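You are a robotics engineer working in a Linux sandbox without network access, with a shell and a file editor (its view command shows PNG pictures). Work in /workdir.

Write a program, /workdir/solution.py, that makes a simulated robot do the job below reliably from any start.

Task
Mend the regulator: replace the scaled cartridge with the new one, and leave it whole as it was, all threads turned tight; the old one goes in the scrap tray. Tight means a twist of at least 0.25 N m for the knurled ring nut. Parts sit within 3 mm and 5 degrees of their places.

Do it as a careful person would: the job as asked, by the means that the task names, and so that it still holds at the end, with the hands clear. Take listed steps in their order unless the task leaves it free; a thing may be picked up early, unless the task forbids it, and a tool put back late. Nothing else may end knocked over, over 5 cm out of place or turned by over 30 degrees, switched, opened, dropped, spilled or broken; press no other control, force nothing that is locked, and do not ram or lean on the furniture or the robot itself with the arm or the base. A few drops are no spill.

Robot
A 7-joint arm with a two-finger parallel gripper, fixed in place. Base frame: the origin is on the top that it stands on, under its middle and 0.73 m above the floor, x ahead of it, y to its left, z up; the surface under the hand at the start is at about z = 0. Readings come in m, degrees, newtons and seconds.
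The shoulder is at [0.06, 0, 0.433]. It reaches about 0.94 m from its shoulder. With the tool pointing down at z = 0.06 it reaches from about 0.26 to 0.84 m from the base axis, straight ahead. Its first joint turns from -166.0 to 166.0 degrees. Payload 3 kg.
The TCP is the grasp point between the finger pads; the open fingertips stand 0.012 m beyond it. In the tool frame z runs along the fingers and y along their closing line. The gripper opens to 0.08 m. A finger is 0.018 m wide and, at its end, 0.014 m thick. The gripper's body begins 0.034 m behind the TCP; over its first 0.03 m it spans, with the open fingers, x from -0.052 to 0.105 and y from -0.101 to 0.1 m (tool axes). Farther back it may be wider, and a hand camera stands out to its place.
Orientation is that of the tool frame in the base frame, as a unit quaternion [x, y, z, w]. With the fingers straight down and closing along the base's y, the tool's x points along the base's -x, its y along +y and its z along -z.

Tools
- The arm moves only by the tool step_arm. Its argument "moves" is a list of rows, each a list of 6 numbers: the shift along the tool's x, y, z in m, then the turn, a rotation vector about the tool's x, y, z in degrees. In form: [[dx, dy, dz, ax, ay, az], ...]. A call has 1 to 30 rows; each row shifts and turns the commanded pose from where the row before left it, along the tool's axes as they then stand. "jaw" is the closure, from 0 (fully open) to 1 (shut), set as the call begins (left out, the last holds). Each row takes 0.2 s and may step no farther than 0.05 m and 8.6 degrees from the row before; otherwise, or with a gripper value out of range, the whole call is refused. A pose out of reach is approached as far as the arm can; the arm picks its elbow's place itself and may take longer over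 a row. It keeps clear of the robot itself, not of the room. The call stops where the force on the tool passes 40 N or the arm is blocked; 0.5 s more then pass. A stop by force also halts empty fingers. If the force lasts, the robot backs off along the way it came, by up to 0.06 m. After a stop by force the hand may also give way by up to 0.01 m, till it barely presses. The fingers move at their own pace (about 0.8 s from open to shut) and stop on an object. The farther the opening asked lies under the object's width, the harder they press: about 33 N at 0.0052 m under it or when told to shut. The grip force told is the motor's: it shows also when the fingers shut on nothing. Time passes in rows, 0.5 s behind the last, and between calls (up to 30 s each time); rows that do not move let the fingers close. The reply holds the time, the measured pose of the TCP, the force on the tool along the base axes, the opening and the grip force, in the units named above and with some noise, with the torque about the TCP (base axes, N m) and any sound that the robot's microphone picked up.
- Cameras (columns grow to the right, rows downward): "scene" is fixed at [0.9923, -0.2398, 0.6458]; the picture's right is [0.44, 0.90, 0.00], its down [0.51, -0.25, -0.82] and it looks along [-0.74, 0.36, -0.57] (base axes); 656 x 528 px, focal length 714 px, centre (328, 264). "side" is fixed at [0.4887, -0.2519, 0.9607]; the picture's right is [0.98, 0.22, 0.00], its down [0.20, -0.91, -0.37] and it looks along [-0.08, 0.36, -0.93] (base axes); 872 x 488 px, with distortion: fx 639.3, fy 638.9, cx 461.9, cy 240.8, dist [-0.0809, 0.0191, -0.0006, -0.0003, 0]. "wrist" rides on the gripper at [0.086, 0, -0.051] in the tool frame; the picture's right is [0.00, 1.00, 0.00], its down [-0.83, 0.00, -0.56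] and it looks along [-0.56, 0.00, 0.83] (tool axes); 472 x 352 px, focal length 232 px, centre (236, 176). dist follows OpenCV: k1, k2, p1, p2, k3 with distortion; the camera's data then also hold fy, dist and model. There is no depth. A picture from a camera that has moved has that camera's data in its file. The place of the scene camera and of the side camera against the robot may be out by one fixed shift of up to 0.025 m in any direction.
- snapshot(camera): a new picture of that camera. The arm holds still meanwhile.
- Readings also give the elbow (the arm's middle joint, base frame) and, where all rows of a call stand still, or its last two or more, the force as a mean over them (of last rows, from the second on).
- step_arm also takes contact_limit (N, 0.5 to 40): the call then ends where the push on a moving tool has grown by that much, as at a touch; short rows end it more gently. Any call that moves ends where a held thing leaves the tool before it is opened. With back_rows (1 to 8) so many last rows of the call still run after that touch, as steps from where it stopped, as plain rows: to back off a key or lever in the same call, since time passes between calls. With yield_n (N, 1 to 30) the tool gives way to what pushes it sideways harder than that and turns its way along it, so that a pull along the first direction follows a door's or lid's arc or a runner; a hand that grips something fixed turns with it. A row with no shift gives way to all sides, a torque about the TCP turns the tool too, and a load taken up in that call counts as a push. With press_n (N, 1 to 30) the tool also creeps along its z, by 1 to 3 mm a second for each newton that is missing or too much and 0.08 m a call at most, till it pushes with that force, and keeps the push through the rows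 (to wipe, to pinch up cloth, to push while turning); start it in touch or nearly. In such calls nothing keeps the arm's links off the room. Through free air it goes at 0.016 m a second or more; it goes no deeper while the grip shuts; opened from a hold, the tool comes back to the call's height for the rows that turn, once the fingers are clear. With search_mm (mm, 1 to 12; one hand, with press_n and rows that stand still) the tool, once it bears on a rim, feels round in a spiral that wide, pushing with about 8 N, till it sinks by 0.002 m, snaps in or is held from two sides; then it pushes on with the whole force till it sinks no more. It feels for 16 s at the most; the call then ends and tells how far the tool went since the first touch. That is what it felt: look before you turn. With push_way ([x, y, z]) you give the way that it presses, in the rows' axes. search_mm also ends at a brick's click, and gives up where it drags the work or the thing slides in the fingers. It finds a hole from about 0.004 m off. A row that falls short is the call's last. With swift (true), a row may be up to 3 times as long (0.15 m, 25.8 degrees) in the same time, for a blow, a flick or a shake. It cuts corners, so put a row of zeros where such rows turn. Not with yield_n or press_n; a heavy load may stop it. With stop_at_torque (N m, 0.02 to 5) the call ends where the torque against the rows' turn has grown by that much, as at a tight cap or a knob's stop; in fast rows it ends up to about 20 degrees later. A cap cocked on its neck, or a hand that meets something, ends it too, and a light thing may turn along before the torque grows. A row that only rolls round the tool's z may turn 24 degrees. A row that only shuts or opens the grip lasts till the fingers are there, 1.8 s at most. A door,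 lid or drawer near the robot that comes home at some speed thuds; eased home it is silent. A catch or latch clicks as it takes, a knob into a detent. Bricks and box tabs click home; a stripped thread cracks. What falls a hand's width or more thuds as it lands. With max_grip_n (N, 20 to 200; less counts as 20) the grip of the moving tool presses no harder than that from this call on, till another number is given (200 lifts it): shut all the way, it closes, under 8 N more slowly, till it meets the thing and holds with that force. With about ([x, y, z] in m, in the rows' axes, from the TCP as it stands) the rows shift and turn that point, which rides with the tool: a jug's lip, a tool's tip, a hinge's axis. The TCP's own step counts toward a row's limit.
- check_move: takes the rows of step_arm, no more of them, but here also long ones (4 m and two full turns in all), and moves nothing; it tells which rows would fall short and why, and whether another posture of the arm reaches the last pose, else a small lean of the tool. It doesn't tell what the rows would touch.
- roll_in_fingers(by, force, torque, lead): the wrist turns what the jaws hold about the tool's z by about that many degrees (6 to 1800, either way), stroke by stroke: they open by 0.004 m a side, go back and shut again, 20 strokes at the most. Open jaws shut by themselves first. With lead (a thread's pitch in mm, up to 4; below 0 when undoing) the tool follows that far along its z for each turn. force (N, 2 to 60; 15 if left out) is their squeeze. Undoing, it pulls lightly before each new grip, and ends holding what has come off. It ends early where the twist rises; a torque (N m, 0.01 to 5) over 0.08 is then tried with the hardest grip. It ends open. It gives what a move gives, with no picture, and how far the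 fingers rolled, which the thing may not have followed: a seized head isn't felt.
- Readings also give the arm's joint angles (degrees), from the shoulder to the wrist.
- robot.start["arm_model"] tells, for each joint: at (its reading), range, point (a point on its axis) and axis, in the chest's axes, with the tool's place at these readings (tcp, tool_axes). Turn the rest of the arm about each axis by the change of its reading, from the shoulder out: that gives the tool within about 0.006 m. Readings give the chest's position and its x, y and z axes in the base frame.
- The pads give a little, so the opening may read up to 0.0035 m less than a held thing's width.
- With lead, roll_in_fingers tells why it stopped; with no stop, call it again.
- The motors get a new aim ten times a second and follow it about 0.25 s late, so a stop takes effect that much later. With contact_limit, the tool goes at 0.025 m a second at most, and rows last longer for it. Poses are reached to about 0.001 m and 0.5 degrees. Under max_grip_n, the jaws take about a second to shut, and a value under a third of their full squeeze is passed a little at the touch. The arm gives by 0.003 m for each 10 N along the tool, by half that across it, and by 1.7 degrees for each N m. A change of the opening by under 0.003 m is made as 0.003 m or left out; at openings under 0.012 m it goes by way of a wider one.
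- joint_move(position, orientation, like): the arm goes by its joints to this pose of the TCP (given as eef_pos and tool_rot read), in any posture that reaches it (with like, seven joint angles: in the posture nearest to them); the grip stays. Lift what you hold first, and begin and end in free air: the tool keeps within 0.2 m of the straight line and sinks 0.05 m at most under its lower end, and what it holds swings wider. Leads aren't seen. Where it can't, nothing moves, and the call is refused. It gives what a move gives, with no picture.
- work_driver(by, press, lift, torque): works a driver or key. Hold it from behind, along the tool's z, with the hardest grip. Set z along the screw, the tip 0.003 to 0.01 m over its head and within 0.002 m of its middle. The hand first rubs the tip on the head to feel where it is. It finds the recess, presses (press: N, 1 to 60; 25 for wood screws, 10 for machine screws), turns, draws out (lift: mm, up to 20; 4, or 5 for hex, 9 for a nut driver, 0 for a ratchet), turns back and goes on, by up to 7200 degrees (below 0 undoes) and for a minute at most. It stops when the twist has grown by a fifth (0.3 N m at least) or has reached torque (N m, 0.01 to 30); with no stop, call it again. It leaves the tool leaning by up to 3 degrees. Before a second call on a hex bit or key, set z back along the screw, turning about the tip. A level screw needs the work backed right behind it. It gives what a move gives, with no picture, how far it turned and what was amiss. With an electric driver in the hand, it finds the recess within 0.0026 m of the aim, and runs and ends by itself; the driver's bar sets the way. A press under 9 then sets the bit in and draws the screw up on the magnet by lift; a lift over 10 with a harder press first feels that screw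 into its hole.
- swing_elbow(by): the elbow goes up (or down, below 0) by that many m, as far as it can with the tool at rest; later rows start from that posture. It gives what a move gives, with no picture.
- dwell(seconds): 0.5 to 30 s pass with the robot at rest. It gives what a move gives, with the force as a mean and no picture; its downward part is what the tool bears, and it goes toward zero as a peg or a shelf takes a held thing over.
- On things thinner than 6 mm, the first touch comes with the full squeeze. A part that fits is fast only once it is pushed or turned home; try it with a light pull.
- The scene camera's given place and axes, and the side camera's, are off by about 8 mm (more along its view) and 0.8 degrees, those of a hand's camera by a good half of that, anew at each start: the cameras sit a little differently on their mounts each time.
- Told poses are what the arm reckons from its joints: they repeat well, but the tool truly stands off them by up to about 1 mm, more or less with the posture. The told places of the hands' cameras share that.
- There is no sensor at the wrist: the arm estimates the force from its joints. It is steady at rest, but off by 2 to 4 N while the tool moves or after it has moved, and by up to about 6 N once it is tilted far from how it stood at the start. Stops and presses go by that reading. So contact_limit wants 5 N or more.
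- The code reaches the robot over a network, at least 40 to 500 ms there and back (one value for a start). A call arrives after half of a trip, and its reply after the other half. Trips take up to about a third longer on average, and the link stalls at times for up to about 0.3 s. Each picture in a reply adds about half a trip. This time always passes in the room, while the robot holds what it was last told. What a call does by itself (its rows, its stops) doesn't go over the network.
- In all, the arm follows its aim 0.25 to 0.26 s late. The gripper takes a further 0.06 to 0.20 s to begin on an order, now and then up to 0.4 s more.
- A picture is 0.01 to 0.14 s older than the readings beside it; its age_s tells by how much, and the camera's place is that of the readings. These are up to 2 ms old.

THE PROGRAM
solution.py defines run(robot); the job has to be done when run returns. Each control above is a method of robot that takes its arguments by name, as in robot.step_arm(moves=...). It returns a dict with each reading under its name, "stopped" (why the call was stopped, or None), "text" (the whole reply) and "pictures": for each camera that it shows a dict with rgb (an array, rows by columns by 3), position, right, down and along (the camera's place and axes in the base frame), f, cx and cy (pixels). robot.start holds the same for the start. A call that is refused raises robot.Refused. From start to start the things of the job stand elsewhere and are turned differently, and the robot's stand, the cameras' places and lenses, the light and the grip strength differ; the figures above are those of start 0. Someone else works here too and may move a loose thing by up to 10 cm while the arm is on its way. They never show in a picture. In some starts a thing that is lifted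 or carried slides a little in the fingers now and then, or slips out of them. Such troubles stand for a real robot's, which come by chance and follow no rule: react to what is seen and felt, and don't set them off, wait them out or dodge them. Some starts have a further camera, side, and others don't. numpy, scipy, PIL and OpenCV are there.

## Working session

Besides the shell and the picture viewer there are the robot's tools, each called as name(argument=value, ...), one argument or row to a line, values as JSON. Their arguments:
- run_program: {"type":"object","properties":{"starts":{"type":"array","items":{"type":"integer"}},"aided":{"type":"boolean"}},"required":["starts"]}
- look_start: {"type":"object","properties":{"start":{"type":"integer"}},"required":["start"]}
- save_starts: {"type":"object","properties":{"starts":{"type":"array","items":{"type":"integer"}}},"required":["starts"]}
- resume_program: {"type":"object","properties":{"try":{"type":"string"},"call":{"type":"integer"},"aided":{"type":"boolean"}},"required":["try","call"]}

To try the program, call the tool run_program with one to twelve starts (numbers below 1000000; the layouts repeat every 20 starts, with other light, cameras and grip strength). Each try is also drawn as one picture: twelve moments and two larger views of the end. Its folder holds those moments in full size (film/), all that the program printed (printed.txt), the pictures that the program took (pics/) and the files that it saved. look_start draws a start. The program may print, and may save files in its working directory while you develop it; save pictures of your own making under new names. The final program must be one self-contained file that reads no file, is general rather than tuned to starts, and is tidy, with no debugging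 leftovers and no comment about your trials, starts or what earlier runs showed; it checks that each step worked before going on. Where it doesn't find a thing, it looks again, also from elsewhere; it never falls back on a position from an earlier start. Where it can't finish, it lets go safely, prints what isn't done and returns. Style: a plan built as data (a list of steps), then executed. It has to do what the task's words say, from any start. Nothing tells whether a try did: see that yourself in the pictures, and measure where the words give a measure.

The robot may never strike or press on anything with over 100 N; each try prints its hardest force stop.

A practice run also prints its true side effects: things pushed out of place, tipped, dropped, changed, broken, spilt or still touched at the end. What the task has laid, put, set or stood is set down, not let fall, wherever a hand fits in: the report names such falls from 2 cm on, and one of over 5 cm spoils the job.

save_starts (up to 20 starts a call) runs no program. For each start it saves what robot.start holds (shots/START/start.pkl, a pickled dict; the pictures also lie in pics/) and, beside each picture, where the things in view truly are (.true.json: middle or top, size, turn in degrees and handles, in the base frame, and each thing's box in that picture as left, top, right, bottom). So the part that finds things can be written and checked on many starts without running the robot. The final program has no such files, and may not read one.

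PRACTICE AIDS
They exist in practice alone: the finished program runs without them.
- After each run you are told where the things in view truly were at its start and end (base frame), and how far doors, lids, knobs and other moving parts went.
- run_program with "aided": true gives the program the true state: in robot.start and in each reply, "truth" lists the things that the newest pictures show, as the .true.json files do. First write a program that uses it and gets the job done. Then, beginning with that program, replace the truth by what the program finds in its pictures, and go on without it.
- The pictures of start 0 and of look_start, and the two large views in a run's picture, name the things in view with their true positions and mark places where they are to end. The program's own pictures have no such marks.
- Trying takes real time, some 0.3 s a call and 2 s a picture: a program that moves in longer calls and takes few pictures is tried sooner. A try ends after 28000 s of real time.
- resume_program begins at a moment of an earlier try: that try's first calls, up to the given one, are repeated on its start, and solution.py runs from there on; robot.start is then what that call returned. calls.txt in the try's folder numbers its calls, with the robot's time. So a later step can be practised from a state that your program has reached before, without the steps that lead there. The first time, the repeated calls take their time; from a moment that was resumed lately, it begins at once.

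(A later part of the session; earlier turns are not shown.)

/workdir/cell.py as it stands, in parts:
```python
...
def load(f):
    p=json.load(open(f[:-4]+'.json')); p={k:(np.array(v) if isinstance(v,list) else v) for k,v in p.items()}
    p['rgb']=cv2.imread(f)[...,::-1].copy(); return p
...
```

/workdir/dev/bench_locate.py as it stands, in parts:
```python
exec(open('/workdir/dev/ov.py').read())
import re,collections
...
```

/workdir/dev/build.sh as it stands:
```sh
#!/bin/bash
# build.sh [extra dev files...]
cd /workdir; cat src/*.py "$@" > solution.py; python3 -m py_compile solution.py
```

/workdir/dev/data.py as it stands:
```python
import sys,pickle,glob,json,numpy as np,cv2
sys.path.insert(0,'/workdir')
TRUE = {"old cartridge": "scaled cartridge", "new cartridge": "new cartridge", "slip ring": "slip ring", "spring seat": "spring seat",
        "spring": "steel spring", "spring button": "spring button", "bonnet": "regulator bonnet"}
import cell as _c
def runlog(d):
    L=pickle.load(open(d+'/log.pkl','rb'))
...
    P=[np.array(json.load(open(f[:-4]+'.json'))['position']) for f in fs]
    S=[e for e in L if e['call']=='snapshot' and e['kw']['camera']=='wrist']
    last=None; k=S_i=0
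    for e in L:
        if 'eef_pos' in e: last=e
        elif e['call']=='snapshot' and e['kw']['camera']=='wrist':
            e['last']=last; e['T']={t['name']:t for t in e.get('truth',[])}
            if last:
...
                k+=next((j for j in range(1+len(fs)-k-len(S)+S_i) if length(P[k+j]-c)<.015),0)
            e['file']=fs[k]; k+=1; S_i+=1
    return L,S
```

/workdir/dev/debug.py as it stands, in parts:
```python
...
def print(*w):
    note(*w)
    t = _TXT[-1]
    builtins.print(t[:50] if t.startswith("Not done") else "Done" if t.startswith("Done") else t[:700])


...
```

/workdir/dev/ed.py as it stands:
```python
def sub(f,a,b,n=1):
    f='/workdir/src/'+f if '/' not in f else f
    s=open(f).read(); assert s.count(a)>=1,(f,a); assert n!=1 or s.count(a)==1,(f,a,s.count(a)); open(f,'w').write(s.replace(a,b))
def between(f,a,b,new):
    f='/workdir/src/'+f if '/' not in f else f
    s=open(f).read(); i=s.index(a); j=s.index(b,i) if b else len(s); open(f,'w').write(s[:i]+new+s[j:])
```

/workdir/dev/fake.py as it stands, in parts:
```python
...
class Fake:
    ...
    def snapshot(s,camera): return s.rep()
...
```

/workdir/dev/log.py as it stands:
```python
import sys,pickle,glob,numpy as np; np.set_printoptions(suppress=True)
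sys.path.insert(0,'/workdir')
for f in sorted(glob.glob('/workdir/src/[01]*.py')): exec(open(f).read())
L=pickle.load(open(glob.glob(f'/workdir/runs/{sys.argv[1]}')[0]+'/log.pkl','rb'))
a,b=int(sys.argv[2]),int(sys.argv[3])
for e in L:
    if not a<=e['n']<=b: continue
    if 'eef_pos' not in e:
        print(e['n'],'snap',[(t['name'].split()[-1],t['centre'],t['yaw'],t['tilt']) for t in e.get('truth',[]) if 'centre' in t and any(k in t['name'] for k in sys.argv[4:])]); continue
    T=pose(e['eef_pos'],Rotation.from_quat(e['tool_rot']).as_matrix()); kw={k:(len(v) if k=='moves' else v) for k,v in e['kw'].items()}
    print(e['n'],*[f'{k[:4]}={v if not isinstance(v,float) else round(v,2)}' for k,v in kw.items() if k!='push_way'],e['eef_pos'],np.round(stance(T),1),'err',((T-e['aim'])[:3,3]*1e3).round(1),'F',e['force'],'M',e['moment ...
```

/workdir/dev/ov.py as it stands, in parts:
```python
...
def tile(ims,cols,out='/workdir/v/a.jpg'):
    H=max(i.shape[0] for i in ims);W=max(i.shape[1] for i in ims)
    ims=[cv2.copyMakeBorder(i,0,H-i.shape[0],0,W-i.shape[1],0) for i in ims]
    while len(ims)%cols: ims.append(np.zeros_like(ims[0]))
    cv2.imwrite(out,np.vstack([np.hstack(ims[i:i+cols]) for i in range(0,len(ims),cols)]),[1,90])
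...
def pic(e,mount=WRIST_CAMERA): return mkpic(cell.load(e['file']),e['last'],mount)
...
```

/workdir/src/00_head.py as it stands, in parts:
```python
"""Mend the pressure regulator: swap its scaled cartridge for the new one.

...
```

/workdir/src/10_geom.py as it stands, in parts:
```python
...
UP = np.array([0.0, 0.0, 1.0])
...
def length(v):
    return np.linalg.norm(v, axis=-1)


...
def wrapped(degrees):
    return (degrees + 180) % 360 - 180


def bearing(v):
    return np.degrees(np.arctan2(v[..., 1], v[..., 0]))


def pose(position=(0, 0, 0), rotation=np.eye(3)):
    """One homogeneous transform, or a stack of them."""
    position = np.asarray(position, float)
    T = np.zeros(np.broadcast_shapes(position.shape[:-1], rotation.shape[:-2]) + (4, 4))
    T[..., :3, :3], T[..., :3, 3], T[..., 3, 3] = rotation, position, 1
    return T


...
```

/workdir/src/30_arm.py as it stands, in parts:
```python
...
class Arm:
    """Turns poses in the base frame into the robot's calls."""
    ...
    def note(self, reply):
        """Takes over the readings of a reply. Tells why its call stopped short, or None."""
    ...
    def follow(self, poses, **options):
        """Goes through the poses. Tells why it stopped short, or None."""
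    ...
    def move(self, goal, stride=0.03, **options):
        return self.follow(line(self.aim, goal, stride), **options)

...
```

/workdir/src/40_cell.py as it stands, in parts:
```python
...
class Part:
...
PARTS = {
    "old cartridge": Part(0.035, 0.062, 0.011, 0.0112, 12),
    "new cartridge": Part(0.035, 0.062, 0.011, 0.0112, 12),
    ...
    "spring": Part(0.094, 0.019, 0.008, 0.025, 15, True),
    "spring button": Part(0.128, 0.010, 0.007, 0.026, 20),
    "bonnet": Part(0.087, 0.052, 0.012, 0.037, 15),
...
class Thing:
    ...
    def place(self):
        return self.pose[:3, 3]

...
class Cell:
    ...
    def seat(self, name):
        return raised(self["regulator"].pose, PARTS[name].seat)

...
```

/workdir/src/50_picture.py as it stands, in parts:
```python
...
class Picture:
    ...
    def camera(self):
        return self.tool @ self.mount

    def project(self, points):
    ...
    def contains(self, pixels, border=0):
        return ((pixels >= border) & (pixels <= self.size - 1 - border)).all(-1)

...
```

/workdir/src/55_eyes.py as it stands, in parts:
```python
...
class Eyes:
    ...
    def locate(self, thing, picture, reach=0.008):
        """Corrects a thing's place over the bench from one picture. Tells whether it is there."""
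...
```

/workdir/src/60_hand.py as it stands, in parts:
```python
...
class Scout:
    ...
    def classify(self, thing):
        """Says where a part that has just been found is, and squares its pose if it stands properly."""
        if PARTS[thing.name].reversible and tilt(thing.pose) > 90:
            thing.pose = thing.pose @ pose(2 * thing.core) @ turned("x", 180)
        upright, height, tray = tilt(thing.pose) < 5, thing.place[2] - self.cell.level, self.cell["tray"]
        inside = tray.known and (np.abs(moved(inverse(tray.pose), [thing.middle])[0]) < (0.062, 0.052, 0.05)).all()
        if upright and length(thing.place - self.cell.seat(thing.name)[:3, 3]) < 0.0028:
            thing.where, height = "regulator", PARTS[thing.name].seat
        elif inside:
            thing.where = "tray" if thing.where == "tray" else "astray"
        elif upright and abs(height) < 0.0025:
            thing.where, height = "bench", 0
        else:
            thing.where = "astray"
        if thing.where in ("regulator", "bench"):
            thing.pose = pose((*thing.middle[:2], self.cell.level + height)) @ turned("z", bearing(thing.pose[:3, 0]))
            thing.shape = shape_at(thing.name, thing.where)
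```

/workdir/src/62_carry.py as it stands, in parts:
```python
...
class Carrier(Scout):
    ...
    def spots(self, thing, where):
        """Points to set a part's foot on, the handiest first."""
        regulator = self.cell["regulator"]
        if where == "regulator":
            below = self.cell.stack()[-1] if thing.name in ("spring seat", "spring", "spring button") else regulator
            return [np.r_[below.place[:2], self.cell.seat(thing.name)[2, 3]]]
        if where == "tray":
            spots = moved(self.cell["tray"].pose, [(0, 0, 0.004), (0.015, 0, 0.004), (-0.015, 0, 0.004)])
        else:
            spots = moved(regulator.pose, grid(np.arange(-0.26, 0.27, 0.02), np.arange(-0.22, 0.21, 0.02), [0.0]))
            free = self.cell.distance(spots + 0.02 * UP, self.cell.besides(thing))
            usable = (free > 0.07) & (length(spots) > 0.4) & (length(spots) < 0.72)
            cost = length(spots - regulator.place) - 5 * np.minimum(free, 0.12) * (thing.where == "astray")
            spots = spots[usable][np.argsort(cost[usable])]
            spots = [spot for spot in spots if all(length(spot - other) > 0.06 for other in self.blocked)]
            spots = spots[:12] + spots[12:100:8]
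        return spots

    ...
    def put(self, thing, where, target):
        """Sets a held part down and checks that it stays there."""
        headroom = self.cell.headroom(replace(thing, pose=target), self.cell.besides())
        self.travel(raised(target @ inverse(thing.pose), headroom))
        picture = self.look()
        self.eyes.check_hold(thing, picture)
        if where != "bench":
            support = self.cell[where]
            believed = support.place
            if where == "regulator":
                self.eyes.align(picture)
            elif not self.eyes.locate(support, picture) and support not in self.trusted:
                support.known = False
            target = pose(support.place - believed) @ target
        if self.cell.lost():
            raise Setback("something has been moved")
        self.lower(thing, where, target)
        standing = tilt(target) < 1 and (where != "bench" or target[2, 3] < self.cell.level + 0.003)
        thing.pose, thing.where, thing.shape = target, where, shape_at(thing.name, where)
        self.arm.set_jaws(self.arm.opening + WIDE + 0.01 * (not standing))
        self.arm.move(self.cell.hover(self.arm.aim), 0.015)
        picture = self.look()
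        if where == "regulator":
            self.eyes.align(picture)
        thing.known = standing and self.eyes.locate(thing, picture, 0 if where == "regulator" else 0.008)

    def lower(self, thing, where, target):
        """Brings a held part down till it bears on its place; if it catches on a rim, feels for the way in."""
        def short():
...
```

```bash
cd /workdir && python3 dev/log.py 033_start129 258 266 button spring | sed -E 's/posi=.*like=\[[^]]*\]/JM/; s/orie=\[[^]]*\]//' | cut -c1-230; python3 dev/log.py 033_start127 168 174 scaled | sed -E 's/posi=.*like=\[[^]]*\]/JM/; s/orie=\[[^]]*\]//' | cut -c1-230;  python3 dev/log.py 033_start128 182 190 new | sed -E 's/posi=.*like=\[[^]]*\]/JM/; s/orie=\[[^]]*\]//' | cut -c1-230; grep -h "down spring button reg" runs/03[23]*/log.txt
```

```text
258 move=2 [0.5204, 0.3454, 0.1306] [149.9  -0.2] err [-0.2  0.   0.3] F [0.0, 0.3, 0.1] M -0.25 0.0258 
259 JM  [0.5022, 0.2038, 0.1943] [149.9  -0.1] err [ -18.4 -141.6   64. ] F [-0.6, 2.2, -0.2] M -0.25 0.0258 
260 snap [('seat', [0.501, 0.205, 0.091], 0.0, 0), ('spring', [0.501, 0.205, 0.114], 0.0, 0), ('button', [0.502, 0.204, 0.187], 0.0, 0)]
261 move=1 [0.5022, 0.204, 0.194] [149.9  -0.2] err [ 0.1 -0.3  0.2] F [-0.6, 2.1, -0.3] M -0.24 0.0258 
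262 move=12 cont=8 [0.5018, 0.2039, 0.1434] [149.9  -0.2] err [-0.3 -0.4  4.6] F [-0.9, -0.4, 1.6] M -0.13 0.0258 stopped in row 12: the force on the tool passed it
263 move=1 jaw=0.45 [0.5018, 0.2039, 0.1433] [149.9  -0.2] err [ 0.   0.  -0.1] F [-0.5, -0.2, 0.6] M -0.12 0.0439 
264 move=4 [0.502, 0.2038, 0.1987] [149.9  -0.2] err [ 0.2 -0.1  0.3] F [-0.4, 0.9, 0.6] M -0.23 0.0439 
265 snap [('seat', [0.501, 0.205, 0.091], 0.0, 0), ('spring', [0.502, 0.204, 0.114], 0.0, 0), ('button', [0.502, 0.204, 0.137], 0.0, 0)]
266 JM  [0.4402, 0.0843, 0.1681] [120.1  -0.2] err [ -61.6 -119.6  -30.3] F [0.3, 1.1, 0.2] M -0.16 0.0439 
168 move=1 jaw=1.0 [0.5018, 0.0563, 0.0995] [0. 0.] err [ 0.2 -0.2  0.6] F [-0.1, 0.4, 2.4] M 0.18 0.0113 
169 snap [('cartridge', [0.5, 0.055, 0.074], 0.0, 0)]
170 move=13 cont=12.0 [0.5009, 0.0564, 0.1605] [0. 0.] err [-0.7 -0.1  0.1] F [0.3, 1.2, 0.7] M 0.12 0.0125 
171 snap [('cartridge', [0.5, 0.055, 0.074], -1.0, 0)]
172 JM  [0.5011, 0.0563, 0.1607] [0. 0.] err [-0.5 -0.2  0.3] F [0.3, 1.3, 0.6] M 0.12 0.0 the held thing left the tool; the commanded pose i
173 move=1 jaw=0.75 [0.5011, 0.0563, 0.1606] [0. 0.] err [ 0.   0.  -0.1] F [0.3, 1.2, 0.6] M 0.13 0.02 
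174 move=4 cont=16 [0.5013, 0.0563, 0.1802] [ 0.  -0.1] err [ 0.2 -0.  -0.5] F [-0.5, 0.2, 1.0] M -0.02 0.02 
182 move=1 jaw=1.0 [0.505, -0.3351, 0.0637] [14.9  0. ] err [ 0.3 -0.1 -0.2] F [-0.4, -0.2, 0.1] M 0.15 0.011 
183 snap [('cartridge', [0.504, -0.335, 0.039], -171.0, 0)]
184 move=15 cont=12.0 [0.5049, -0.335, 0.1389] [14.9  0. ] err [0.2 0.  0.5] F [-1.2, -1.1, -2.5] M -0.07 0.011 
185 snap [('cartridge', [0.504, -0.335, 0.114], -171.0, 0)]
186 move=1 [0.5043, -0.3347, 0.1588] [14.9  0. ] err [-0.4  0.3  0.4] F [-1.0, 0.9, -1.8] M 0.18 0.011 
187 JM  [0.3786, -0.226, 0.1606] [-24.2  -0.4] err [-126.1  109.     2.2] F [-0.8, 0.1, 0.2] M 0.01 0.0 the held thing left the tool; the commanded pose i
188 move=1 jaw=0.75 [0.379, -0.2265, 0.1605] [-24.2  -0.4] err [ 0.4 -0.5 -0.1] F [-0.8, 0.1, 0.1] M -0.04 0.0201 
189 move=30 cont=16 [0.3789, -0.2262, 0.3058] [-24.2  -0.4] err [ 0.4 -0.2 -0.2] F [-2.6, -1.2, -0.4] M 0.09 0.0201 
190 move=3 cont=16 [0.3792, -0.2261, 0.3202] [-24.2  -0.4] err [ 0.5 -0.1 -0.4] F [-2.2, -0.7, -0.2] M -0.09 0.0201 
    288 down spring button regulator [ 0.7 -0.  -0.1] 
    264 down spring button regulator [ 0.1 -0.1 -0.2] 
    283 down spring button regulator [0.4 0.2 0.5] 
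    257 down spring button regulator [-0.2  0.5 -0.1] 
    252 down spring button regulator [ 0.5  0.5 -0.2] 
    250 down spring button regulator [ 0.4  0.8 -0.2] 
    265 down spring button regulator [ 0.6 -0.5  0.1] SEARCH
    289 down spring button regulator [ 0.6  0.3 -0.4] 
    260 down spring button regulator [ 0.4 -0.3  0.2] 
    285 down spring button regulator [ 0.1  0.9 -0.4] 
    264 down spring button regulator [0.8 0.5 0. ] 
    284 down spring button regulator [ 0.2 -0.3 -0.1] 
    326 down spring button regulator [ 0.3 -0.2 -0.1] 
    262 down spring button regulator [-0.3 -0.4 -0.4] 
    265 down spring button regulator [-0.1  0.2  2.2] SEARCH
    283 down spring button regulator [ 0.2 -0.4  1.5] 
    259 down spring button regulator [ 0.2 -0.1  0. ] 
    264 down spring button regulator [1.  0.7 2.2] SEARCH
    258 down spring button regulator [0.3 0.3 0.1] 
    249 down spring button regulator [ 0.3 -0.4  0.3] 
```

```bash
cd /workdir && cat > dev/inner.py <<'EOF'
import pickle,glob,sys,numpy as np
Z={'new cartridge':.0735,'slip ring':.0825,'spring seat':.0905,'steel spring':.114,'spring button':.1365,'regulator bonnet':.124}
for f in sorted(glob.glob(f'/workdir/runs/{sys.argv[1]}/log.pkl')):
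    L=pickle.load(open(f,'rb')); last={}; reg=None
    for e in L:
        for t in e.get('truth') or ():
            if 'centre' not in t: continue
            if t['name']=='knurled ring nut' and reg is None: reg=np.array(t['centre'][:2])
            last[t['name']]=(e['n'],t)
    out=[]
    for n,z in Z.items():
        k=[m for m in last if n.split()[-1] in m and (n!='steel spring' or m==n) and (n!='slip ring' or 'nut' not in m) and (n!='new cartridge' or m==n)]
        if not k: continue
        c,t=last[k[0]]; out.append(f"{n.split()[-1][:4]}@{c}:{np.hypot(*(np.array(t['centre'][:2])-reg))*1e3:.1f},{(t['centre'][2]-z)*1e3:+.1f},{t['tilt']:.0f}")
    print(f[14:-8],*out)
EOF
python3 dev/inner.py '03[23]*'; python3 dev/log.py 033_start130 260 270 button | sed -E 's/posi=.*like=\[[^]]*\]/JM/; s/orie=\[[^]]*\]//' | cut -c1-200
```

```text
032_start120 cart@375:0.0,+0.5,0 ring@308:0.0,+0.5,0 seat@308:0.0,+0.5,0 spri@308:1.0,+0.0,0 butt@293:0.0,+0.5,0 bonn@375:0.0,+0.0,0
032_start121 cart@351:0.0,+0.5,0 ring@285:0.0,+0.5,0 seat@285:0.0,+0.5,0 spri@285:1.0,+0.0,0 butt@270:1.0,+0.5,0 bonn@351:0.0,+0.0,0
032_start122 cart@370:0.0,-0.5,0 ring@303:0.0,+0.5,0 seat@303:1.4,+0.5,0 spri@303:1.4,+0.0,0 butt@288:1.0,+0.5,0 bonn@370:1.0,+0.0,0
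032_start123 cart@356:1.0,+0.5,0 ring@278:1.0,+0.5,0 seat@278:1.0,+0.5,0 spri@278:0.0,+0.0,0 butt@273:1.0,+0.5,0 bonn@356:1.4,+0.0,0
032_start16 cart@335:0.0,-0.5,0 ring@271:1.0,+0.5,0 seat@271:1.4,+0.5,0 spri@271:1.4,+0.0,0 butt@257:2.2,+0.5,0 bonn@335:1.0,+0.0,0
032_start17 cart@345:0.0,+0.5,0 ring@269:1.0,+0.5,0 seat@269:0.0,+0.5,0 spri@269:1.0,+0.0,0 butt@255:2.2,+0.5,0 bonn@345:1.0,+0.0,0
032_start18 cart@352:1.4,+0.5,0 ring@286:1.0,+0.5,0 seat@286:1.0,+0.5,0 spri@286:1.4,+0.0,0 butt@271:2.2,+0.5,0 bonn@352:1.0,+0.0,0
032_start19 cart@376:1.0,-0.5,0 ring@310:1.0,+0.5,0 seat@310:1.0,+0.5,0 spri@310:2.0,+0.0,0 butt@310:2.2,+0.5,0 bonn@376:0.0,+0.0,0
033_start124 cart@346:0.0,+0.5,0 ring@281:0.0,+0.5,0 seat@281:0.0,+0.5,0 spri@281:0.0,+0.0,0 butt@281:0.0,+0.5,0 bonn@346:0.0,+0.0,0
033_start125 cart@381:0.0,-0.5,0 ring@304:0.0,+0.5,0 seat@304:0.0,+0.5,0 spri@304:0.0,+0.0,0 butt@299:1.4,+0.5,0 bonn@381:0.0,+0.0,0
033_start126 cart@351:0.0,+0.5,0 ring@284:0.0,+0.5,0 seat@284:0.0,+0.5,0 spri@284:1.0,+0.0,0 butt@284:1.4,+0.5,0 bonn@351:0.0,+0.0,0
033_start127 cart@369:0.0,+0.5,0 ring@304:0.0,+0.5,0 seat@304:0.0,+0.5,0 spri@304:0.0,+0.0,0 butt@289:1.0,+0.5,0 bonn@369:1.4,+0.0,0
033_start128 cart@413:0.0,+0.5,0 ring@346:0.0,+0.5,0 seat@346:0.0,+0.5,0 spri@346:0.0,+0.0,0 butt@346:1.0,+0.5,0 bonn@413:1.0,+0.0,0
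033_start129 cart@349:1.0,+0.5,0 ring@283:1.0,+0.5,0 seat@283:1.0,+0.5,0 spri@283:1.0,+0.0,0 butt@283:2.2,+0.5,0 bonn@349:0.0,+0.0,0
033_start130 cart@350:1.0,+0.5,0 ring@285:1.0,+0.5,0 seat@285:1.0,+0.5,0 spri@285:1.4,+0.0,0 butt@285:1.0,+0.5,0 bonn@350:1.0,+0.0,0
033_start131 cart@370:1.0,+0.5,0 ring@303:1.0,+0.5,0 seat@303:0.0,+0.5,0 spri@303:1.4,+0.0,0 butt@288:1.4,+0.5,0 bonn@370:0.0,+0.0,0
033_start132 cart@352:0.0,-0.5,0 ring@279:1.0,+0.5,0 seat@279:1.0,+0.5,0 spri@279:1.4,+0.0,0 butt@279:1.0,+0.5,0 bonn@352:1.0,+0.0,0
033_start133 cart@351:1.0,+0.5,0 ring@284:1.0,+0.5,0 seat@284:1.0,+0.5,0 spri@284:1.0,+0.0,0 butt@284:2.0,+0.5,0 bonn@351:1.0,+0.0,0
033_start134 cart@344:0.0,-0.5,0 ring@278:1.0,+0.5,0 seat@278:0.0,+0.5,0 spri@278:1.0,+0.0,0 butt@278:0.0,+0.5,0 bonn@344:0.0,+0.0,0
033_start135 cart@332:1.0,+0.5,0 ring@268:1.0,+0.5,0 seat@268:0.0,+0.5,0 spri@268:0.0,+0.0,0 butt@254:1.0,+0.5,0 bonn@332:1.0,+0.0,0
260 move=1 [0.2433, 0.4622, 0.1933] [-14.9  -0.2] err [ 0.3 -0.6 -0.1] F [-0.3, -0.6, -0.5] M -0.03 0.0256 
261 move=12 cont=8 [0.243, 0.4633, 0.146] [-14.9  -0.2] err [-0.   0.5  7.6] F [0.5, -0.5, -1.0] M 0.11 0.0257 stopped in row 12: the force on the tool changed b
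262 move=2 cont=8 [0.243, 0.4632, 0.1463] [-14.9  -0.2] err [-0.1  0.4  7.9] F [1.4, -0.3, -0.2] M 0.03 0.0257 stopped in row 2: the force on the tool changed by
263 snap [('button', [0.243, 0.464, 0.139], 45.0, 0)]
264 move=2 pres=9 sear=2 [0.2433, 0.4652, 0.1456] [-15.2  -0.5] err [ 0.3  2.4 -0.7] F [1.5, -0.8, 5.4] M -0.07 0.0256 
265 move=3 [0.243, 0.4629, 0.1456] [-15.2   0. ] err [-0.1  0.  -0.3] F [-0.1, -0.2, 6.9] M 0.0 0.0256 
266 move=1 jaw=0.45 [0.2431, 0.4627, 0.1452] [-15.2   0.1] err [ 0.  -0.2 -0.7] F [0.1, 0.1, -0.9] M -0.04 0.0436 
267 move=4 [0.2419, 0.4618, 0.1971] [-15.2   0. ] err [-1.2 -1.  -3.8] F [0.1, -0.1, -2.6] M -0.06 0.0436 
268 snap [('button', [0.243, 0.463, 0.137], 44.0, 0)]
269 JM  [0.3289, 0.3776, 0.1068] [ 0.2 -0. ] err [ 85.8 -85.2 -94.1] F [-0.4, -0.9, -1.6] M 0.04 0.0436 
270 move=1 jaw=0.31 [0.3287, 0.3778, 0.1069] [ 0.1 -0. ] err [ 0.2 -0.1 -0.3] F [-0.5, -0.8, -1.6] M 0.04 0.0546 
```

```bash
cd /workdir && cat > /tmp/t.py <<'EOF'
import pickle,glob,sys,numpy as np
np.set_printoptions(suppress=True,linewidth=200,precision=2)
N={'new cartridge':'new cartridge','slip ring':'slip ring','spring seat':'spring seat','spring':'steel spring','spring button':'spring button','bonnet':'regulator bonnet'}
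D={k:[] for k in N}
for f in sorted(glob.glob('/workdir/runs/03[23]*/log.pkl')):
    L=pickle.load(open(f,'rb')); reg=None
    for e in L:
        for t in e.get('truth') or ():
            if t['name']=='knurled ring nut' and reg is None: reg=np.array(t['centre'][:2])
    order=list(N)
    for i,n in enumerate(order[:-1]):
        # the last snapshot before the next part goes down
        S=[e for e in L if e['call']=='snapshot' and e['step']==('move',order[i+1],'regulator') and e['things'][order[i+1]][1]=='hand']
        e=S[-1]; tr=None
        for x in L:
            if x['n']>e['n']: break
            for t in x.get('truth') or ():
                if t['name'].endswith(N[n]) and 'nut' not in t['name']: tr=np.array(t['centre'][:2])
        b=(e['things'][n][0]-e['things']['regulator'][0])[:2,3]
        R=[x for x in L if x['step']==('move',n,'regulator') and 'jaw' in x['kw']][-1]
        h=2*np.arctan2(-R['tool_rot'][0],R['tool_rot'][1]); M=np.array([[np.cos(h),np.sin(h)],[-np.sin(h),np.cos(h)]])
        D[n].append(np.r_[M@(tr-reg),M@b]*1e3)
for n,d in D.items():
    if d:
        d=np.array(d); print(n,'true mean',d[:,:2].mean(0),'sd',d[:,:2].std(0),'believed mean',d[:,2:].mean(0),'sd',d[:,2:].std(0),'corr',np.corrcoef(d[:,:2].ravel(),d[:,2:].ravel())[0,1].round(2))
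EOF
python3 /tmp/t.py
```

```text
new cartridge true mean [ 0.07 -0.01] sd [0.42 0.61] believed mean [ 0.1  -0.08] sd [0.54 0.28] corr 0.53
slip ring true mean [-0.01 -0.02] sd [0.55 0.49] believed mean [-0.07 -0.14] sd [0.29 0.45] corr 0.61
spring seat true mean [-0.13 -0.22] sd [0.49 0.74] believed mean [-0.28 -0.24] sd [0.43 0.6 ] corr 0.72
spring true mean [ 0.03 -0.04] sd [0.75 0.96] believed mean [-0.23  0.04] sd [0.81 0.8 ] corr 0.73
spring button true mean [-0.05  0.19] sd [1.13 0.94] believed mean [-0.35 -0.1 ] sd [1.11 0.84] corr 0.92
```

```bash
cd /workdir && cat > /tmp/t.py <<'EOF'
exec(open('/workdir/dev/ov.py').read())
ims=[]
for d in ('033_start124','033_start129','032_start17'):
    L,S=runlog('/workdir/runs/'+d)
    c=[]
    for e in S:
        for nm,tn in (('new cartridge','new cartridge'),('old cartridge','scaled cartridge')):
            t=e['T'].get(tn)
            if not t or not e['things'][nm][2] or e['things'][nm][1] in ('regulator',): continue
            p=pic(e,e['mount']); P=np.array(t['centre']); v=P-p.camera[:3,3]
            px=p.project([P])[0]
            if length(v)<.2 and p.contains(px[None],30)[0]: c.append((abs(v[2])/length(v)+length(v),e,p,px,length(v),nm,t['yaw'],bearing(-v)))
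    c.sort(key=lambda x:x[0])
    for _,e,p,px,dist,nm,yaw,b in c[:4]:
        r=int(.05*232/dist); x,y=px.astype(int); im=cv2.getRectSubPix(p.rgb[...,::-1].copy(),(2*r,2*r),(float(x),float(y)))
        im=cv2.resize(np.clip(im*230/np.percentile(im,98),0,255).astype(np.uint8),(300,300),interpolation=cv2.INTER_CUBIC)
        cv2.putText(im,f"{nm[:3]} n{e['n']} cam-yaw {wrapped(b-yaw):.0f}",(4,14),0,.5,(0,0,255),1); ims.append(im)
tile(ims,4)
EOF
OMP_NUM_THREADS=1 python3 /tmp/t.py && echo ok
```

```text
ok
```

View /workdir/v/a.jpg

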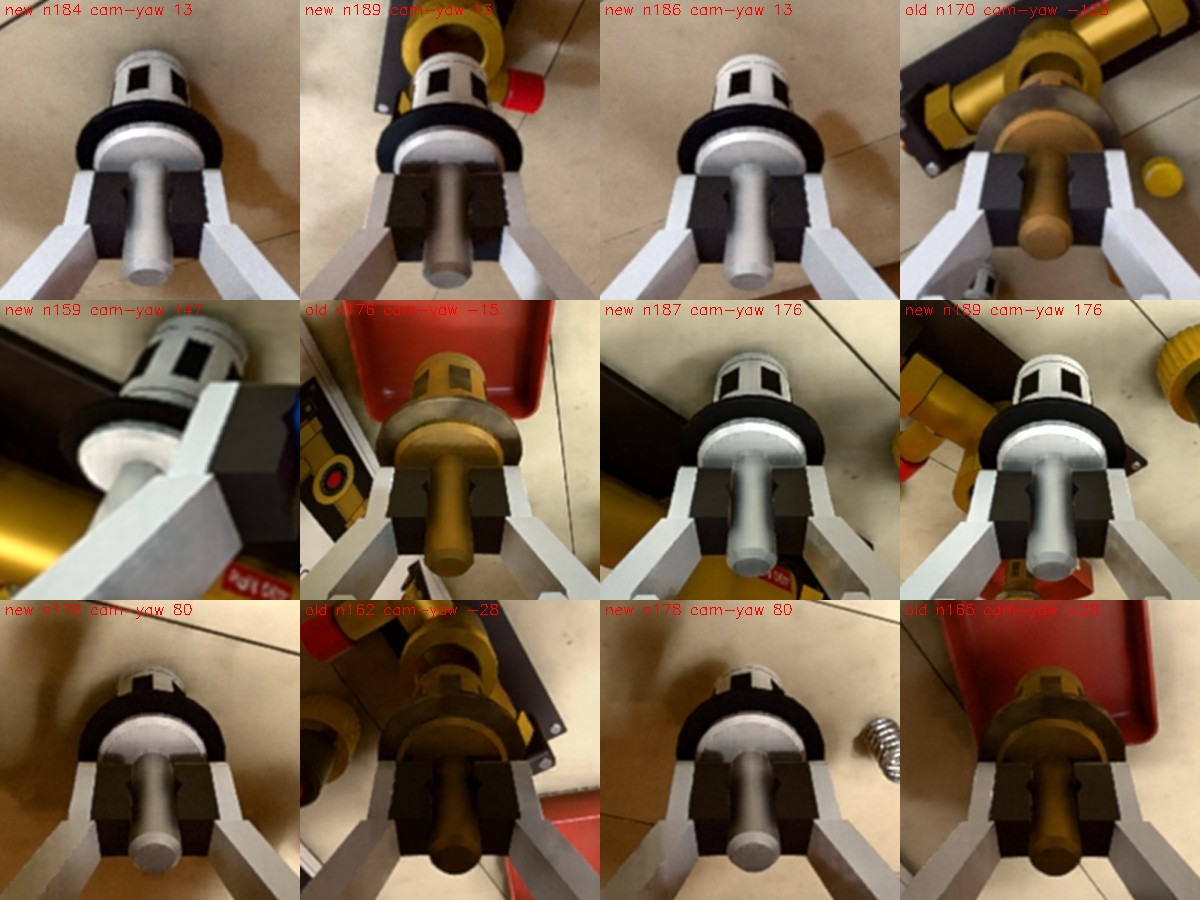

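```bash
cd /workdir && cat > /tmp/e.py <<'EOF'
exec(open('/workdir/dev/ed.py').read())
sub('40_cell.py','Part(0.128, 0.010, 0.007, 0.026, 20)','Part(0.128, 0.010, 0.003, 0.026, 20)')
sub('62_carry.py','''            return [np.r_[below.place[:2], self.cell.seat(thing.name)[2, 3]]]
''','''            return [np.r_[(below.place + regulator.place)[:2] / 2, self.cell.seat(thing.name)[2, 3]]]
''')
sub('62_carry.py','''        thing.known = standing and self.eyes.locate(thing, picture, 0 if where == "regulator" else 0.008)
''','''        thing.known = standing and self.eyes.locate(thing, picture, 0 if where == "regulator" else 0.008)
        if thing.known:
            self.classify(thing)
''')
sub('60_hand.py','''[:3, 3]) < 0.0028:''','''[:3, 3]) < 0.0025:''')
EOF
python3 /tmp/e.py; cat dev/exp.py; grep -n "bonnet" runs/033_start124/log.txt | head; python3 dev/log.py 033_start124 76 90 bonnet | sed -E 's/posi=.*like=\[[^]]*\]/JM/; s/orie=\[[^]]*\]//' | cut -c1-200; cat dev/data.py
```

```text
def run(robot):
    import pickle
    job = Job.__new__(Job)
    st = pickle.load(open("/workdir/shots/7/start.pkl", "rb")) if False else None
    arm = Arm.__new__(Arm)
    arm.robot, arm.load = robot, None
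    arm.note(robot.start)
    arm.aim = arm.tool
    job.arm, job.nut_turned, job.heading, job.shunned = arm, THREAD, -55.0, []
    class C(dict):
        pass
    job.cell = {"regulator": Thing("regulator", pose((0.5, 0.0552, 0.0009)))}

    def tell(w):
        r = arm.reply
        t = [t for t in r.get("truth", []) if "nut" in t["name"] or "bonnet" in t["name"]]
        print(w, r["force"], r["moment"][2], [(x["foot_top_z"][0], x["yaw"], x["tilt"]) for x in t], r["stopped"])
    tell("start")
    arm.set_jaws(0); tell("grip")
    job.swing(-25); tell("undo 30")
    job.swing(-55); tell("back 30")
    job.swing(-70); tell("back 15")
    job.swing(-25); tell("undo 45")
    job.swing(5); tell("undo 30")
    for k in range(3):
        arm.move(raised(arm.aim, 0.002)); tell("up 2")
        arm.move(pose((0.5, 0.0552, 0)) @ turned("z", 15) @ pose((-0.5, -0.0552, 0)) @ arm.aim); tell("undo 15")
14:    71 grip bonnet [-15.  -0.] 0.055  -> bench [ 0.308 -0.258  0.001] tilt 0 cpu 0.8
15:      76 locate True bonnet [0.98 1.46 1.  ] [393, -174, 88] tilt 0 off (1.6, 0)
16:      82 slide 0.0 bonnet
17:      86 slide 0.0 bonnet
18:    88 down bonnet bench [ 0.8  0.2 -0. ] 
19:      91 locate True bonnet [0.91 1.86 1.  ] [308, -258, 1] tilt 0 off (0.3, 0)
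20:move bonnet bench call 91 t 212 cpu 3 [-46, 21, 0, 159, 3, 0, -33]
92:    263 grip bonnet [-15.  -0.] 0.055  -> regulator [ 0.393 -0.173  0.088] tilt 0 cpu 0.7
93:      267 locate True bonnet [0.92 1.87 1.  ] [308, -258, 1] tilt 0 off (0.5, 0)
94:      273 slide 0.0 bonnet
76 snap [('bonnet', [0.392, -0.173, 0.124], -45.0, 0)]
77 move=1 [0.3929, -0.1736, 0.1844] [-14.9   0.1] err [-0.4  0.4 -0.1] F [-0.6, 0.6, 0.9] M 0.14 0.0545 
78 move=9 cont=8 [0.3935, -0.1741, 0.1399] [-14.9   0. ] err [ 0.2 -0.1  0.4] F [0.1, 0.0, 1.2] M 0.19 0.0545 
79 move=1 jaw=1.0 [0.3934, -0.1741, 0.1399] [-14.9   0. ] err [ 0.1 -0.1  0.4] F [0.2, 0.2, 1.1] M 0.19 0.037 
80 snap [('bonnet', [0.392, -0.174, 0.124], -45.0, 0)]
81 move=21 cont=12.0 [0.3931, -0.1736, 0.2441] [-14.9   0. ] err [-0.2  0.4 -0.2] F [-1.5, -0.4, -1.9] M 0.01 0.037 
82 snap [('bonnet', [0.392, -0.173, 0.228], -45.0, 0)]
83 move=1 [0.393, -0.1736, 0.2505] [-14.9   0. ] err [-0.3  0.4 -0.4] F [-0.6, 0.2, -1.9] M -0.01 0.037 
84 JM  [0.3072, -0.2583, 0.251] [-14.9   0. ] err [-86.1 -84.3   0.1] F [-0.7, 0.4, -1.9] M 0.24 0.037 
85 move=4 [0.3079, -0.2584, 0.1507] [-15.1   0. ] err [-0.  -0.2 -0.2] F [-0.4, 0.2, -1.8] M 0.09 0.037 
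86 snap [('bonnet', [0.307, -0.258, 0.135], -45.0, 0)]
87 move=1 [0.3076, -0.2581, 0.1509] [-14.9   0. ] err [-0.3  0.1 -0. ] F [-0.5, 0.5, -2.7] M 0.09 0.037 
88 move=21 cont=8 [0.3087, -0.2581, 0.0529] [-14.9   0. ] err [0.7 0.1 5. ] F [-0.2, -0.7, -0.2] M 0.03 0.037 stopped in row 21: the force on the tool changed b
89 move=1 jaw=0.31 [0.3087, -0.2581, 0.0528] [-14.9   0. ] err [ 0.7  0.1 -0.1] F [-0.7, -0.4, 0.3] M 0.05 0.055 
90 move=4 [0.3079, -0.2581, 0.1075] [-14.9   0. ] err [-0.   0.1 -0.4] F [-0.6, -1.5, -0.5] M 0.12 0.055 
import sys,pickle,glob,json,numpy as np,cv2
sys.path.insert(0,'/workdir')
TRUE = {"old cartridge": "scaled cartridge", "new cartridge": "new cartridge", "slip ring": "slip ring", "spring seat": "spring seat",
        "spring": "steel spring", "spring button": "spring button", "bonnet": "regulator bonnet"}
import cell as _c
def runlog(d):
    L=pickle.load(open(d+'/log.pkl','rb'))
    fs=[f for f in sorted(glob.glob(d+'/pics/*_wrist.png'),key=lambda f:int(f.split('/')[-1].split('_')[0])) if '/000_' not in f]
    P=[np.array(json.load(open(f[:-4]+'.json'))['position']) for f in fs]
    S=[e for e in L if e['call']=='snapshot' and e['kw']['camera']=='wrist']
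    last=None; k=S_i=0
    for e in L:
        if 'eef_pos' in e: last=e
        elif e['call']=='snapshot' and e['kw']['camera']=='wrist':
            e['last']=last; e['T']={t['name']:t for t in e.get('truth',[])}
            if last:
                c=moved(pose(last['eef_pos'],Rotation.from_quat(last['tool_rot']).as_matrix()),[e['mount'][:3,3]])[0]
                k+=next((j for j in range(1+len(fs)-k-len(S)+S_i) if length(P[k+j]-c)<.015),0)
            e['file']=fs[k]; k+=1; S_i+=1
    return L,S
```

```bash
cd /workdir && cat > dev/exp.py <<'EOF'


def run(robot):
    import os
    rs = np.random.RandomState(int.from_bytes(os.urandom(3), "little"))
    arm = Arm.__new__(Arm)
    arm.robot, arm.load = robot, None
    arm.note(robot.start)
    arm.aim = arm.tool
    s = rs.uniform(0.05, 1)
    down = rs.uniform(0, 0.15) * (s > 0.8)
    way = np.array([-0.086, -0.084, 0])
    arm.move(pose(way * s - down * UP) @ arm.aim)
    arm.follow([pose(way * k * 0.05) @ arm.aim for k in range(1, 5)], jaw=0.42)
    arm.follow([arm.aim] * 12)
    T = {}
    for cam in ("scene", "wrist"):
        for t in robot.snapshot(camera=cam).get("truth", []):
            T[t["name"]] = t
    print(round(s, 2), round(down, 2), [(n[-4:], t["centre"], t["tilt"]) for n, t in T.items() if "nut" in n or "bonnet" in n or "spring" in n])
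EOF
dev/build.sh dev/exp.py
```

```text
(no output)
```

resume_program(
  try="033_start124",
  call=83,
  aided=true,
)

```text
start 124: the program ran to its end; ended at 206 s after 5 calls; force stops 0; side effects: none; picture: runs/034_start124/film.png
truly, at the start (base frame, m): new cartridge middle [0.592, -0.182, 0.039], turned -180.0 degrees; regulator bonnet middle [0.392, -0.173, 0.124], turned -45.0 degrees; knurled ring nut middle [0.392, -0.173, 0.08], turned -45.0 degrees; scrap top [0.284, 0.075, 0.004], turned -63.0 degrees
truly, at the end (base frame, m): new cartridge middle [0.592, -0.182, 0.039], turned -180.0 degrees; slip ring middle [0.392, -0.174, 0.083], turned -45.0 degrees; spring seat middle [0.392, -0.173, 0.091], turned -45.0 degrees; steel spring middle [0.392, -0.173, 0.114], turned -45.0 degrees; spring button middle [0.392, -0.173, 0.137], turned -45.0 degrees; regulator bonnet middle [0.339, -0.228, 0.037], turned -44.0 degrees; knurled ring nut middle [0.339, -0.228, 0.017], turned 77.0 degrees; scaled cartridge middle [0.392, -0.173, 0.074], turned -45.0 degrees; scrap top [0.284, 0.075, 0.004], turned -63.0 degrees; scrap tray middle [0.284, 0.075, 0.015], turned -63.0 degrees
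0.53 0.0 [('seat', [0.392, -0.173, 0.091], 0), ('ring', [0.392, -0.173, 0.114], 0), ('tton', [0.392, -0.173, 0.137], 0), ('nnet', [0.339, -0.228, 0.037], 0), (' nut', [0.339, -0.228, 0.017], 0)]
```

resume_program(
  try="033_start124",
  call=83,
  aided=true,
)

```text
start 124: the program ran to its end; ended at 206 s after 5 calls; force stops 0; side effects: none; picture: runs/035_start124/film.png
truly, at the start (base frame, m): new cartridge middle [0.592, -0.182, 0.039], turned -180.0 degrees; regulator bonnet middle [0.392, -0.173, 0.124], turned -45.0 degrees; knurled ring nut middle [0.392, -0.173, 0.08], turned -45.0 degrees; scrap top [0.284, 0.075, 0.004], turned -63.0 degrees
truly, at the end (base frame, m): new cartridge middle [0.592, -0.182, 0.039], turned -180.0 degrees; slip ring middle [0.393, -0.173, 0.083], turned -45.0 degrees; spring seat middle [0.393, -0.173, 0.091], turned -45.0 degrees; steel spring middle [0.393, -0.173, 0.114], turned -45.0 degrees; spring button middle [0.393, -0.173, 0.137], turned -45.0 degrees; regulator bonnet middle [0.26, -0.313, 0.021], turned -43.0 degrees; knurled ring nut middle [0.326, -0.285, 0.028], turned 134.0 degrees; scaled cartridge middle [0.393, -0.173, 0.074], turned -45.0 degrees; scrap top [0.284, 0.075, 0.004], turned -63.0 degrees; scrap tray middle [0.284, 0.075, 0.015], turned -63.0 degrees
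0.25 0.0 [('seat', [0.393, -0.173, 0.091], 0), ('ring', [0.393, -0.173, 0.114], 0), ('tton', [0.393, -0.173, 0.137], 0), ('nnet', [0.26, -0.313, 0.021], 95), (' nut', [0.326, -0.285, 0.028], 90)]
```

resume_program(
  try="033_start124",
  call=83,
  aided=true,
)

```text
start 124: the program ran to its end; ended at 206 s after 5 calls; force stops 0; side effects: none; picture: runs/036_start124/film.png
truly, at the start (base frame, m): new cartridge middle [0.592, -0.182, 0.039], turned -180.0 degrees; regulator bonnet middle [0.392, -0.173, 0.124], turned -45.0 degrees; knurled ring nut middle [0.392, -0.173, 0.08], turned -45.0 degrees; scrap top [0.284, 0.075, 0.004], turned -63.0 degrees
truly, at the end (base frame, m): new cartridge middle [0.592, -0.182, 0.039], turned -180.0 degrees; slip ring middle [0.392, -0.174, 0.083], turned -45.0 degrees; spring seat middle [0.392, -0.173, 0.091], turned -45.0 degrees; steel spring middle [0.393, -0.173, 0.114], turned -45.0 degrees; spring button middle [0.393, -0.173, 0.137], turned -45.0 degrees; regulator bonnet middle [0.322, -0.233, 0.023], turned -49.0 degrees; knurled ring nut middle [0.346, -0.211, 0.027], turned 131.0 degrees; scaled cartridge middle [0.392, -0.173, 0.074], turned -45.0 degrees; scrap top [0.284, 0.075, 0.004], turned -63.0 degrees; scrap tray middle [0.284, 0.075, 0.015], turned -63.0 degrees
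0.28 0.0 [('seat', [0.392, -0.173, 0.091], 0), ('ring', [0.393, -0.173, 0.114], 0), ('tton', [0.393, -0.173, 0.137], 0), ('nnet', [0.322, -0.233, 0.023], 99), (' nut', [0.346, -0.211, 0.027], 90)]
```

resume_program(
  try="033_start124",
  call=83,
  aided=true,
)

```text
start 124: the program ran to its end; ended at 206 s after 5 calls; force stops 0; side effects: none; picture: runs/037_start124/film.png
truly, at the start (base frame, m): new cartridge middle [0.592, -0.182, 0.039], turned -180.0 degrees; regulator bonnet middle [0.392, -0.173, 0.124], turned -45.0 degrees; knurled ring nut middle [0.392, -0.173, 0.08], turned -45.0 degrees; scrap top [0.284, 0.075, 0.004], turned -63.0 degrees
truly, at the end (base frame, m): new cartridge middle [0.592, -0.182, 0.039], turned -180.0 degrees; slip ring middle [0.393, -0.173, 0.083], turned -45.0 degrees; spring seat middle [0.393, -0.172, 0.091], turned -45.0 degrees; steel spring middle [0.387, -0.18, 0.118], turned -43.0 degrees; spring button middle [0.212, -0.262, 0.009], turned -141.0 degrees; regulator bonnet middle [0.319, -0.25, 0.037], turned -44.0 degrees; knurled ring nut middle [0.32, -0.25, 0.017], turned 76.0 degrees; scaled cartridge middle [0.393, -0.173, 0.074], turned -45.0 degrees; scrap top [0.284, 0.075, 0.004], turned -63.0 degrees; scrap tray middle [0.284, 0.075, 0.015], turned -63.0 degrees
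0.92 0.09 [('seat', [0.393, -0.172, 0.091], 0), ('ring', [0.387, -0.18, 0.118], 29), ('tton', [0.212, -0.262, 0.009], 180), ('nnet', [0.319, -0.25, 0.037], 0), (' nut', [0.32, -0.25, 0.017], 0)]
```

resume_program(
  try="033_start124",
  call=83,
  aided=true,
)

```text
start 124: the program ran to its end; ended at 206 s after 5 calls; force stops 0; side effects: none; picture: runs/038_start124/film.png
truly, at the start (base frame, m): new cartridge middle [0.592, -0.182, 0.039], turned -180.0 degrees; regulator bonnet middle [0.392, -0.173, 0.124], turned -45.0 degrees; knurled ring nut middle [0.392, -0.173, 0.08], turned -45.0 degrees; scrap top [0.284, 0.075, 0.004], turned -63.0 degrees
truly, at the end (base frame, m): new cartridge middle [0.592, -0.182, 0.039], turned -180.0 degrees; slip ring middle [0.393, -0.172, 0.083], turned -45.0 degrees; spring seat middle [0.393, -0.173, 0.091], turned -45.0 degrees; steel spring middle [0.393, -0.172, 0.114], turned -45.0 degrees; spring button middle [0.393, -0.173, 0.137], turned -45.0 degrees; regulator bonnet middle [0.323, -0.269, 0.023], turned -55.0 degrees; knurled ring nut middle [0.293, -0.291, 0.027], turned 126.0 degrees; scaled cartridge middle [0.393, -0.173, 0.074], turned -45.0 degrees; scrap top [0.284, 0.075, 0.004], turned -63.0 degrees; scrap tray middle [0.284, 0.075, 0.015], turned -63.0 degrees
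0.3 0.0 [('seat', [0.393, -0.173, 0.091], 0), ('ring', [0.393, -0.172, 0.114], 0), ('tton', [0.393, -0.173, 0.137], 0), ('nnet', [0.323, -0.269, 0.023], 99), (' nut', [0.293, -0.291, 0.027], 90)]
```

resume_program(
  try="033_start124",
  call=83,
  aided=true,
)

```text
start 124: the program ran to its end; ended at 206 s after 5 calls; force stops 0; side effects: none; picture: runs/039_start124/film.png
truly, at the start (base frame, m): new cartridge middle [0.592, -0.182, 0.039], turned -180.0 degrees; regulator bonnet middle [0.392, -0.173, 0.124], turned -45.0 degrees; knurled ring nut middle [0.392, -0.173, 0.08], turned -45.0 degrees; scrap top [0.284, 0.075, 0.004], turned -63.0 degrees
truly, at the end (base frame, m): new cartridge middle [0.592, -0.182, 0.039], turned -180.0 degrees; slip ring middle [0.392, -0.174, 0.083], turned -45.0 degrees; spring seat middle [0.392, -0.173, 0.091], turned -45.0 degrees; steel spring middle [0.392, -0.173, 0.114], turned -45.0 degrees; spring button middle [0.392, -0.173, 0.137], turned -45.0 degrees; regulator bonnet middle [0.335, -0.229, 0.037], turned -46.0 degrees; knurled ring nut middle [0.334, -0.23, 0.017], turned 76.0 degrees; scaled cartridge middle [0.392, -0.173, 0.074], turned -45.0 degrees; scrap top [0.284, 0.075, 0.004], turned -63.0 degrees; scrap tray middle [0.284, 0.075, 0.015], turned -63.0 degrees
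0.66 0.0 [('seat', [0.392, -0.173, 0.091], 0), ('ring', [0.392, -0.173, 0.114], 0), ('tton', [0.392, -0.173, 0.137], 0), ('nnet', [0.335, -0.229, 0.037], 0), (' nut', [0.334, -0.23, 0.017], 0)]
```

resume_program(
  try="033_start124",
  call=83,
  aided=true,
)

```text
start 124: the program ran to its end; ended at 206 s after 5 calls; force stops 0; side effects: none; picture: runs/040_start124/film.png
truly, at the start (base frame, m): new cartridge middle [0.592, -0.182, 0.039], turned -180.0 degrees; regulator bonnet middle [0.392, -0.173, 0.124], turned -45.0 degrees; knurled ring nut middle [0.392, -0.173, 0.08], turned -45.0 degrees; scrap top [0.284, 0.075, 0.004], turned -63.0 degrees
truly, at the end (base frame, m): new cartridge middle [0.592, -0.182, 0.039], turned -180.0 degrees; slip ring middle [0.392, -0.174, 0.083], turned -45.0 degrees; spring seat middle [0.392, -0.173, 0.091], turned -45.0 degrees; steel spring middle [0.392, -0.173, 0.114], turned -45.0 degrees; spring button middle [0.392, -0.173, 0.137], turned -45.0 degrees; regulator bonnet middle [0.328, -0.238, 0.037], turned -49.0 degrees; knurled ring nut middle [0.327, -0.238, 0.017], turned 76.0 degrees; scaled cartridge middle [0.392, -0.173, 0.074], turned -45.0 degrees; scrap top [0.284, 0.075, 0.004], turned -63.0 degrees; scrap tray middle [0.284, 0.075, 0.015], turned -63.0 degrees
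0.75 0.0 [('seat', [0.392, -0.173, 0.091], 0), ('ring', [0.392, -0.173, 0.114], 0), ('tton', [0.392, -0.173, 0.137], 0), ('nnet', [0.328, -0.238, 0.037], 0), (' nut', [0.327, -0.238, 0.017], 0)]
```

resume_program(
  try="033_start124",
  call=83,
  aided=true,
)

```text
start 124: the program ran to its end; ended at 205 s after 5 calls; force stops 0; side effects: none; picture: runs/041_start124/film.png
truly, at the start (base frame, m): new cartridge middle [0.592, -0.182, 0.039], turned -180.0 degrees; regulator bonnet middle [0.392, -0.173, 0.124], turned -45.0 degrees; knurled ring nut middle [0.392, -0.173, 0.08], turned -45.0 degrees; scrap top [0.284, 0.075, 0.004], turned -63.0 degrees
truly, at the end (base frame, m): new cartridge middle [0.592, -0.182, 0.039], turned -180.0 degrees; slip ring middle [0.393, -0.172, 0.083], turned -48.0 degrees; spring seat middle [0.393, -0.172, 0.091], turned -45.0 degrees; steel spring middle [0.223, -0.433, 0.012], turned -6.0 degrees; regulator bonnet middle [0.338, -0.243, 0.035], turned -50.0 degrees; knurled ring nut middle [0.342, -0.24, 0.017], turned -166.0 degrees; scaled cartridge middle [0.393, -0.173, 0.074], turned -45.0 degrees; scrap top [0.284, 0.075, 0.004], turned -63.0 degrees; scrap tray middle [0.284, 0.075, 0.015], turned -63.0 degrees
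0.12 0.0 [('seat', [0.393, -0.172, 0.091], 0), ('ring', [0.223, -0.433, 0.012], 90), ('tton', [0.341, -0.241, 0.026], 123), ('nnet', [0.338, -0.243, 0.035], 147), (' nut', [0.342, -0.24, 0.017], 180)]
```

resume_program(
  try="033_start124",
  call=83,
  aided=true,
)

```text
start 124: the program ran to its end; ended at 206 s after 5 calls; force stops 0; side effects: none; picture: runs/042_start124/film.png
truly, at the start (base frame, m): new cartridge middle [0.592, -0.182, 0.039], turned -180.0 degrees; regulator bonnet middle [0.392, -0.173, 0.124], turned -45.0 degrees; knurled ring nut middle [0.392, -0.173, 0.08], turned -45.0 degrees; scrap top [0.284, 0.075, 0.004], turned -63.0 degrees
truly, at the end (base frame, m): new cartridge middle [0.592, -0.182, 0.039], turned -180.0 degrees; slip ring middle [0.392, -0.173, 0.083], turned -45.0 degrees; spring seat middle [0.393, -0.172, 0.091], turned -45.0 degrees; steel spring middle [0.393, -0.172, 0.114], turned -45.0 degrees; spring button middle [0.393, -0.173, 0.137], turned -48.0 degrees; regulator bonnet middle [0.307, -0.256, 0.035], turned -20.0 degrees; knurled ring nut middle [0.31, -0.252, 0.017], turned -157.0 degrees; scaled cartridge middle [0.393, -0.173, 0.074], turned -45.0 degrees; scrap top [0.284, 0.075, 0.004], turned -63.0 degrees; scrap tray middle [0.284, 0.075, 0.015], turned -63.0 degrees
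0.19 0.0 [('seat', [0.393, -0.172, 0.091], 0), ('ring', [0.393, -0.172, 0.114], 0), ('tton', [0.393, -0.173, 0.137], 0), ('nnet', [0.307, -0.256, 0.035], 148), (' nut', [0.31, -0.252, 0.017], 180)]
```

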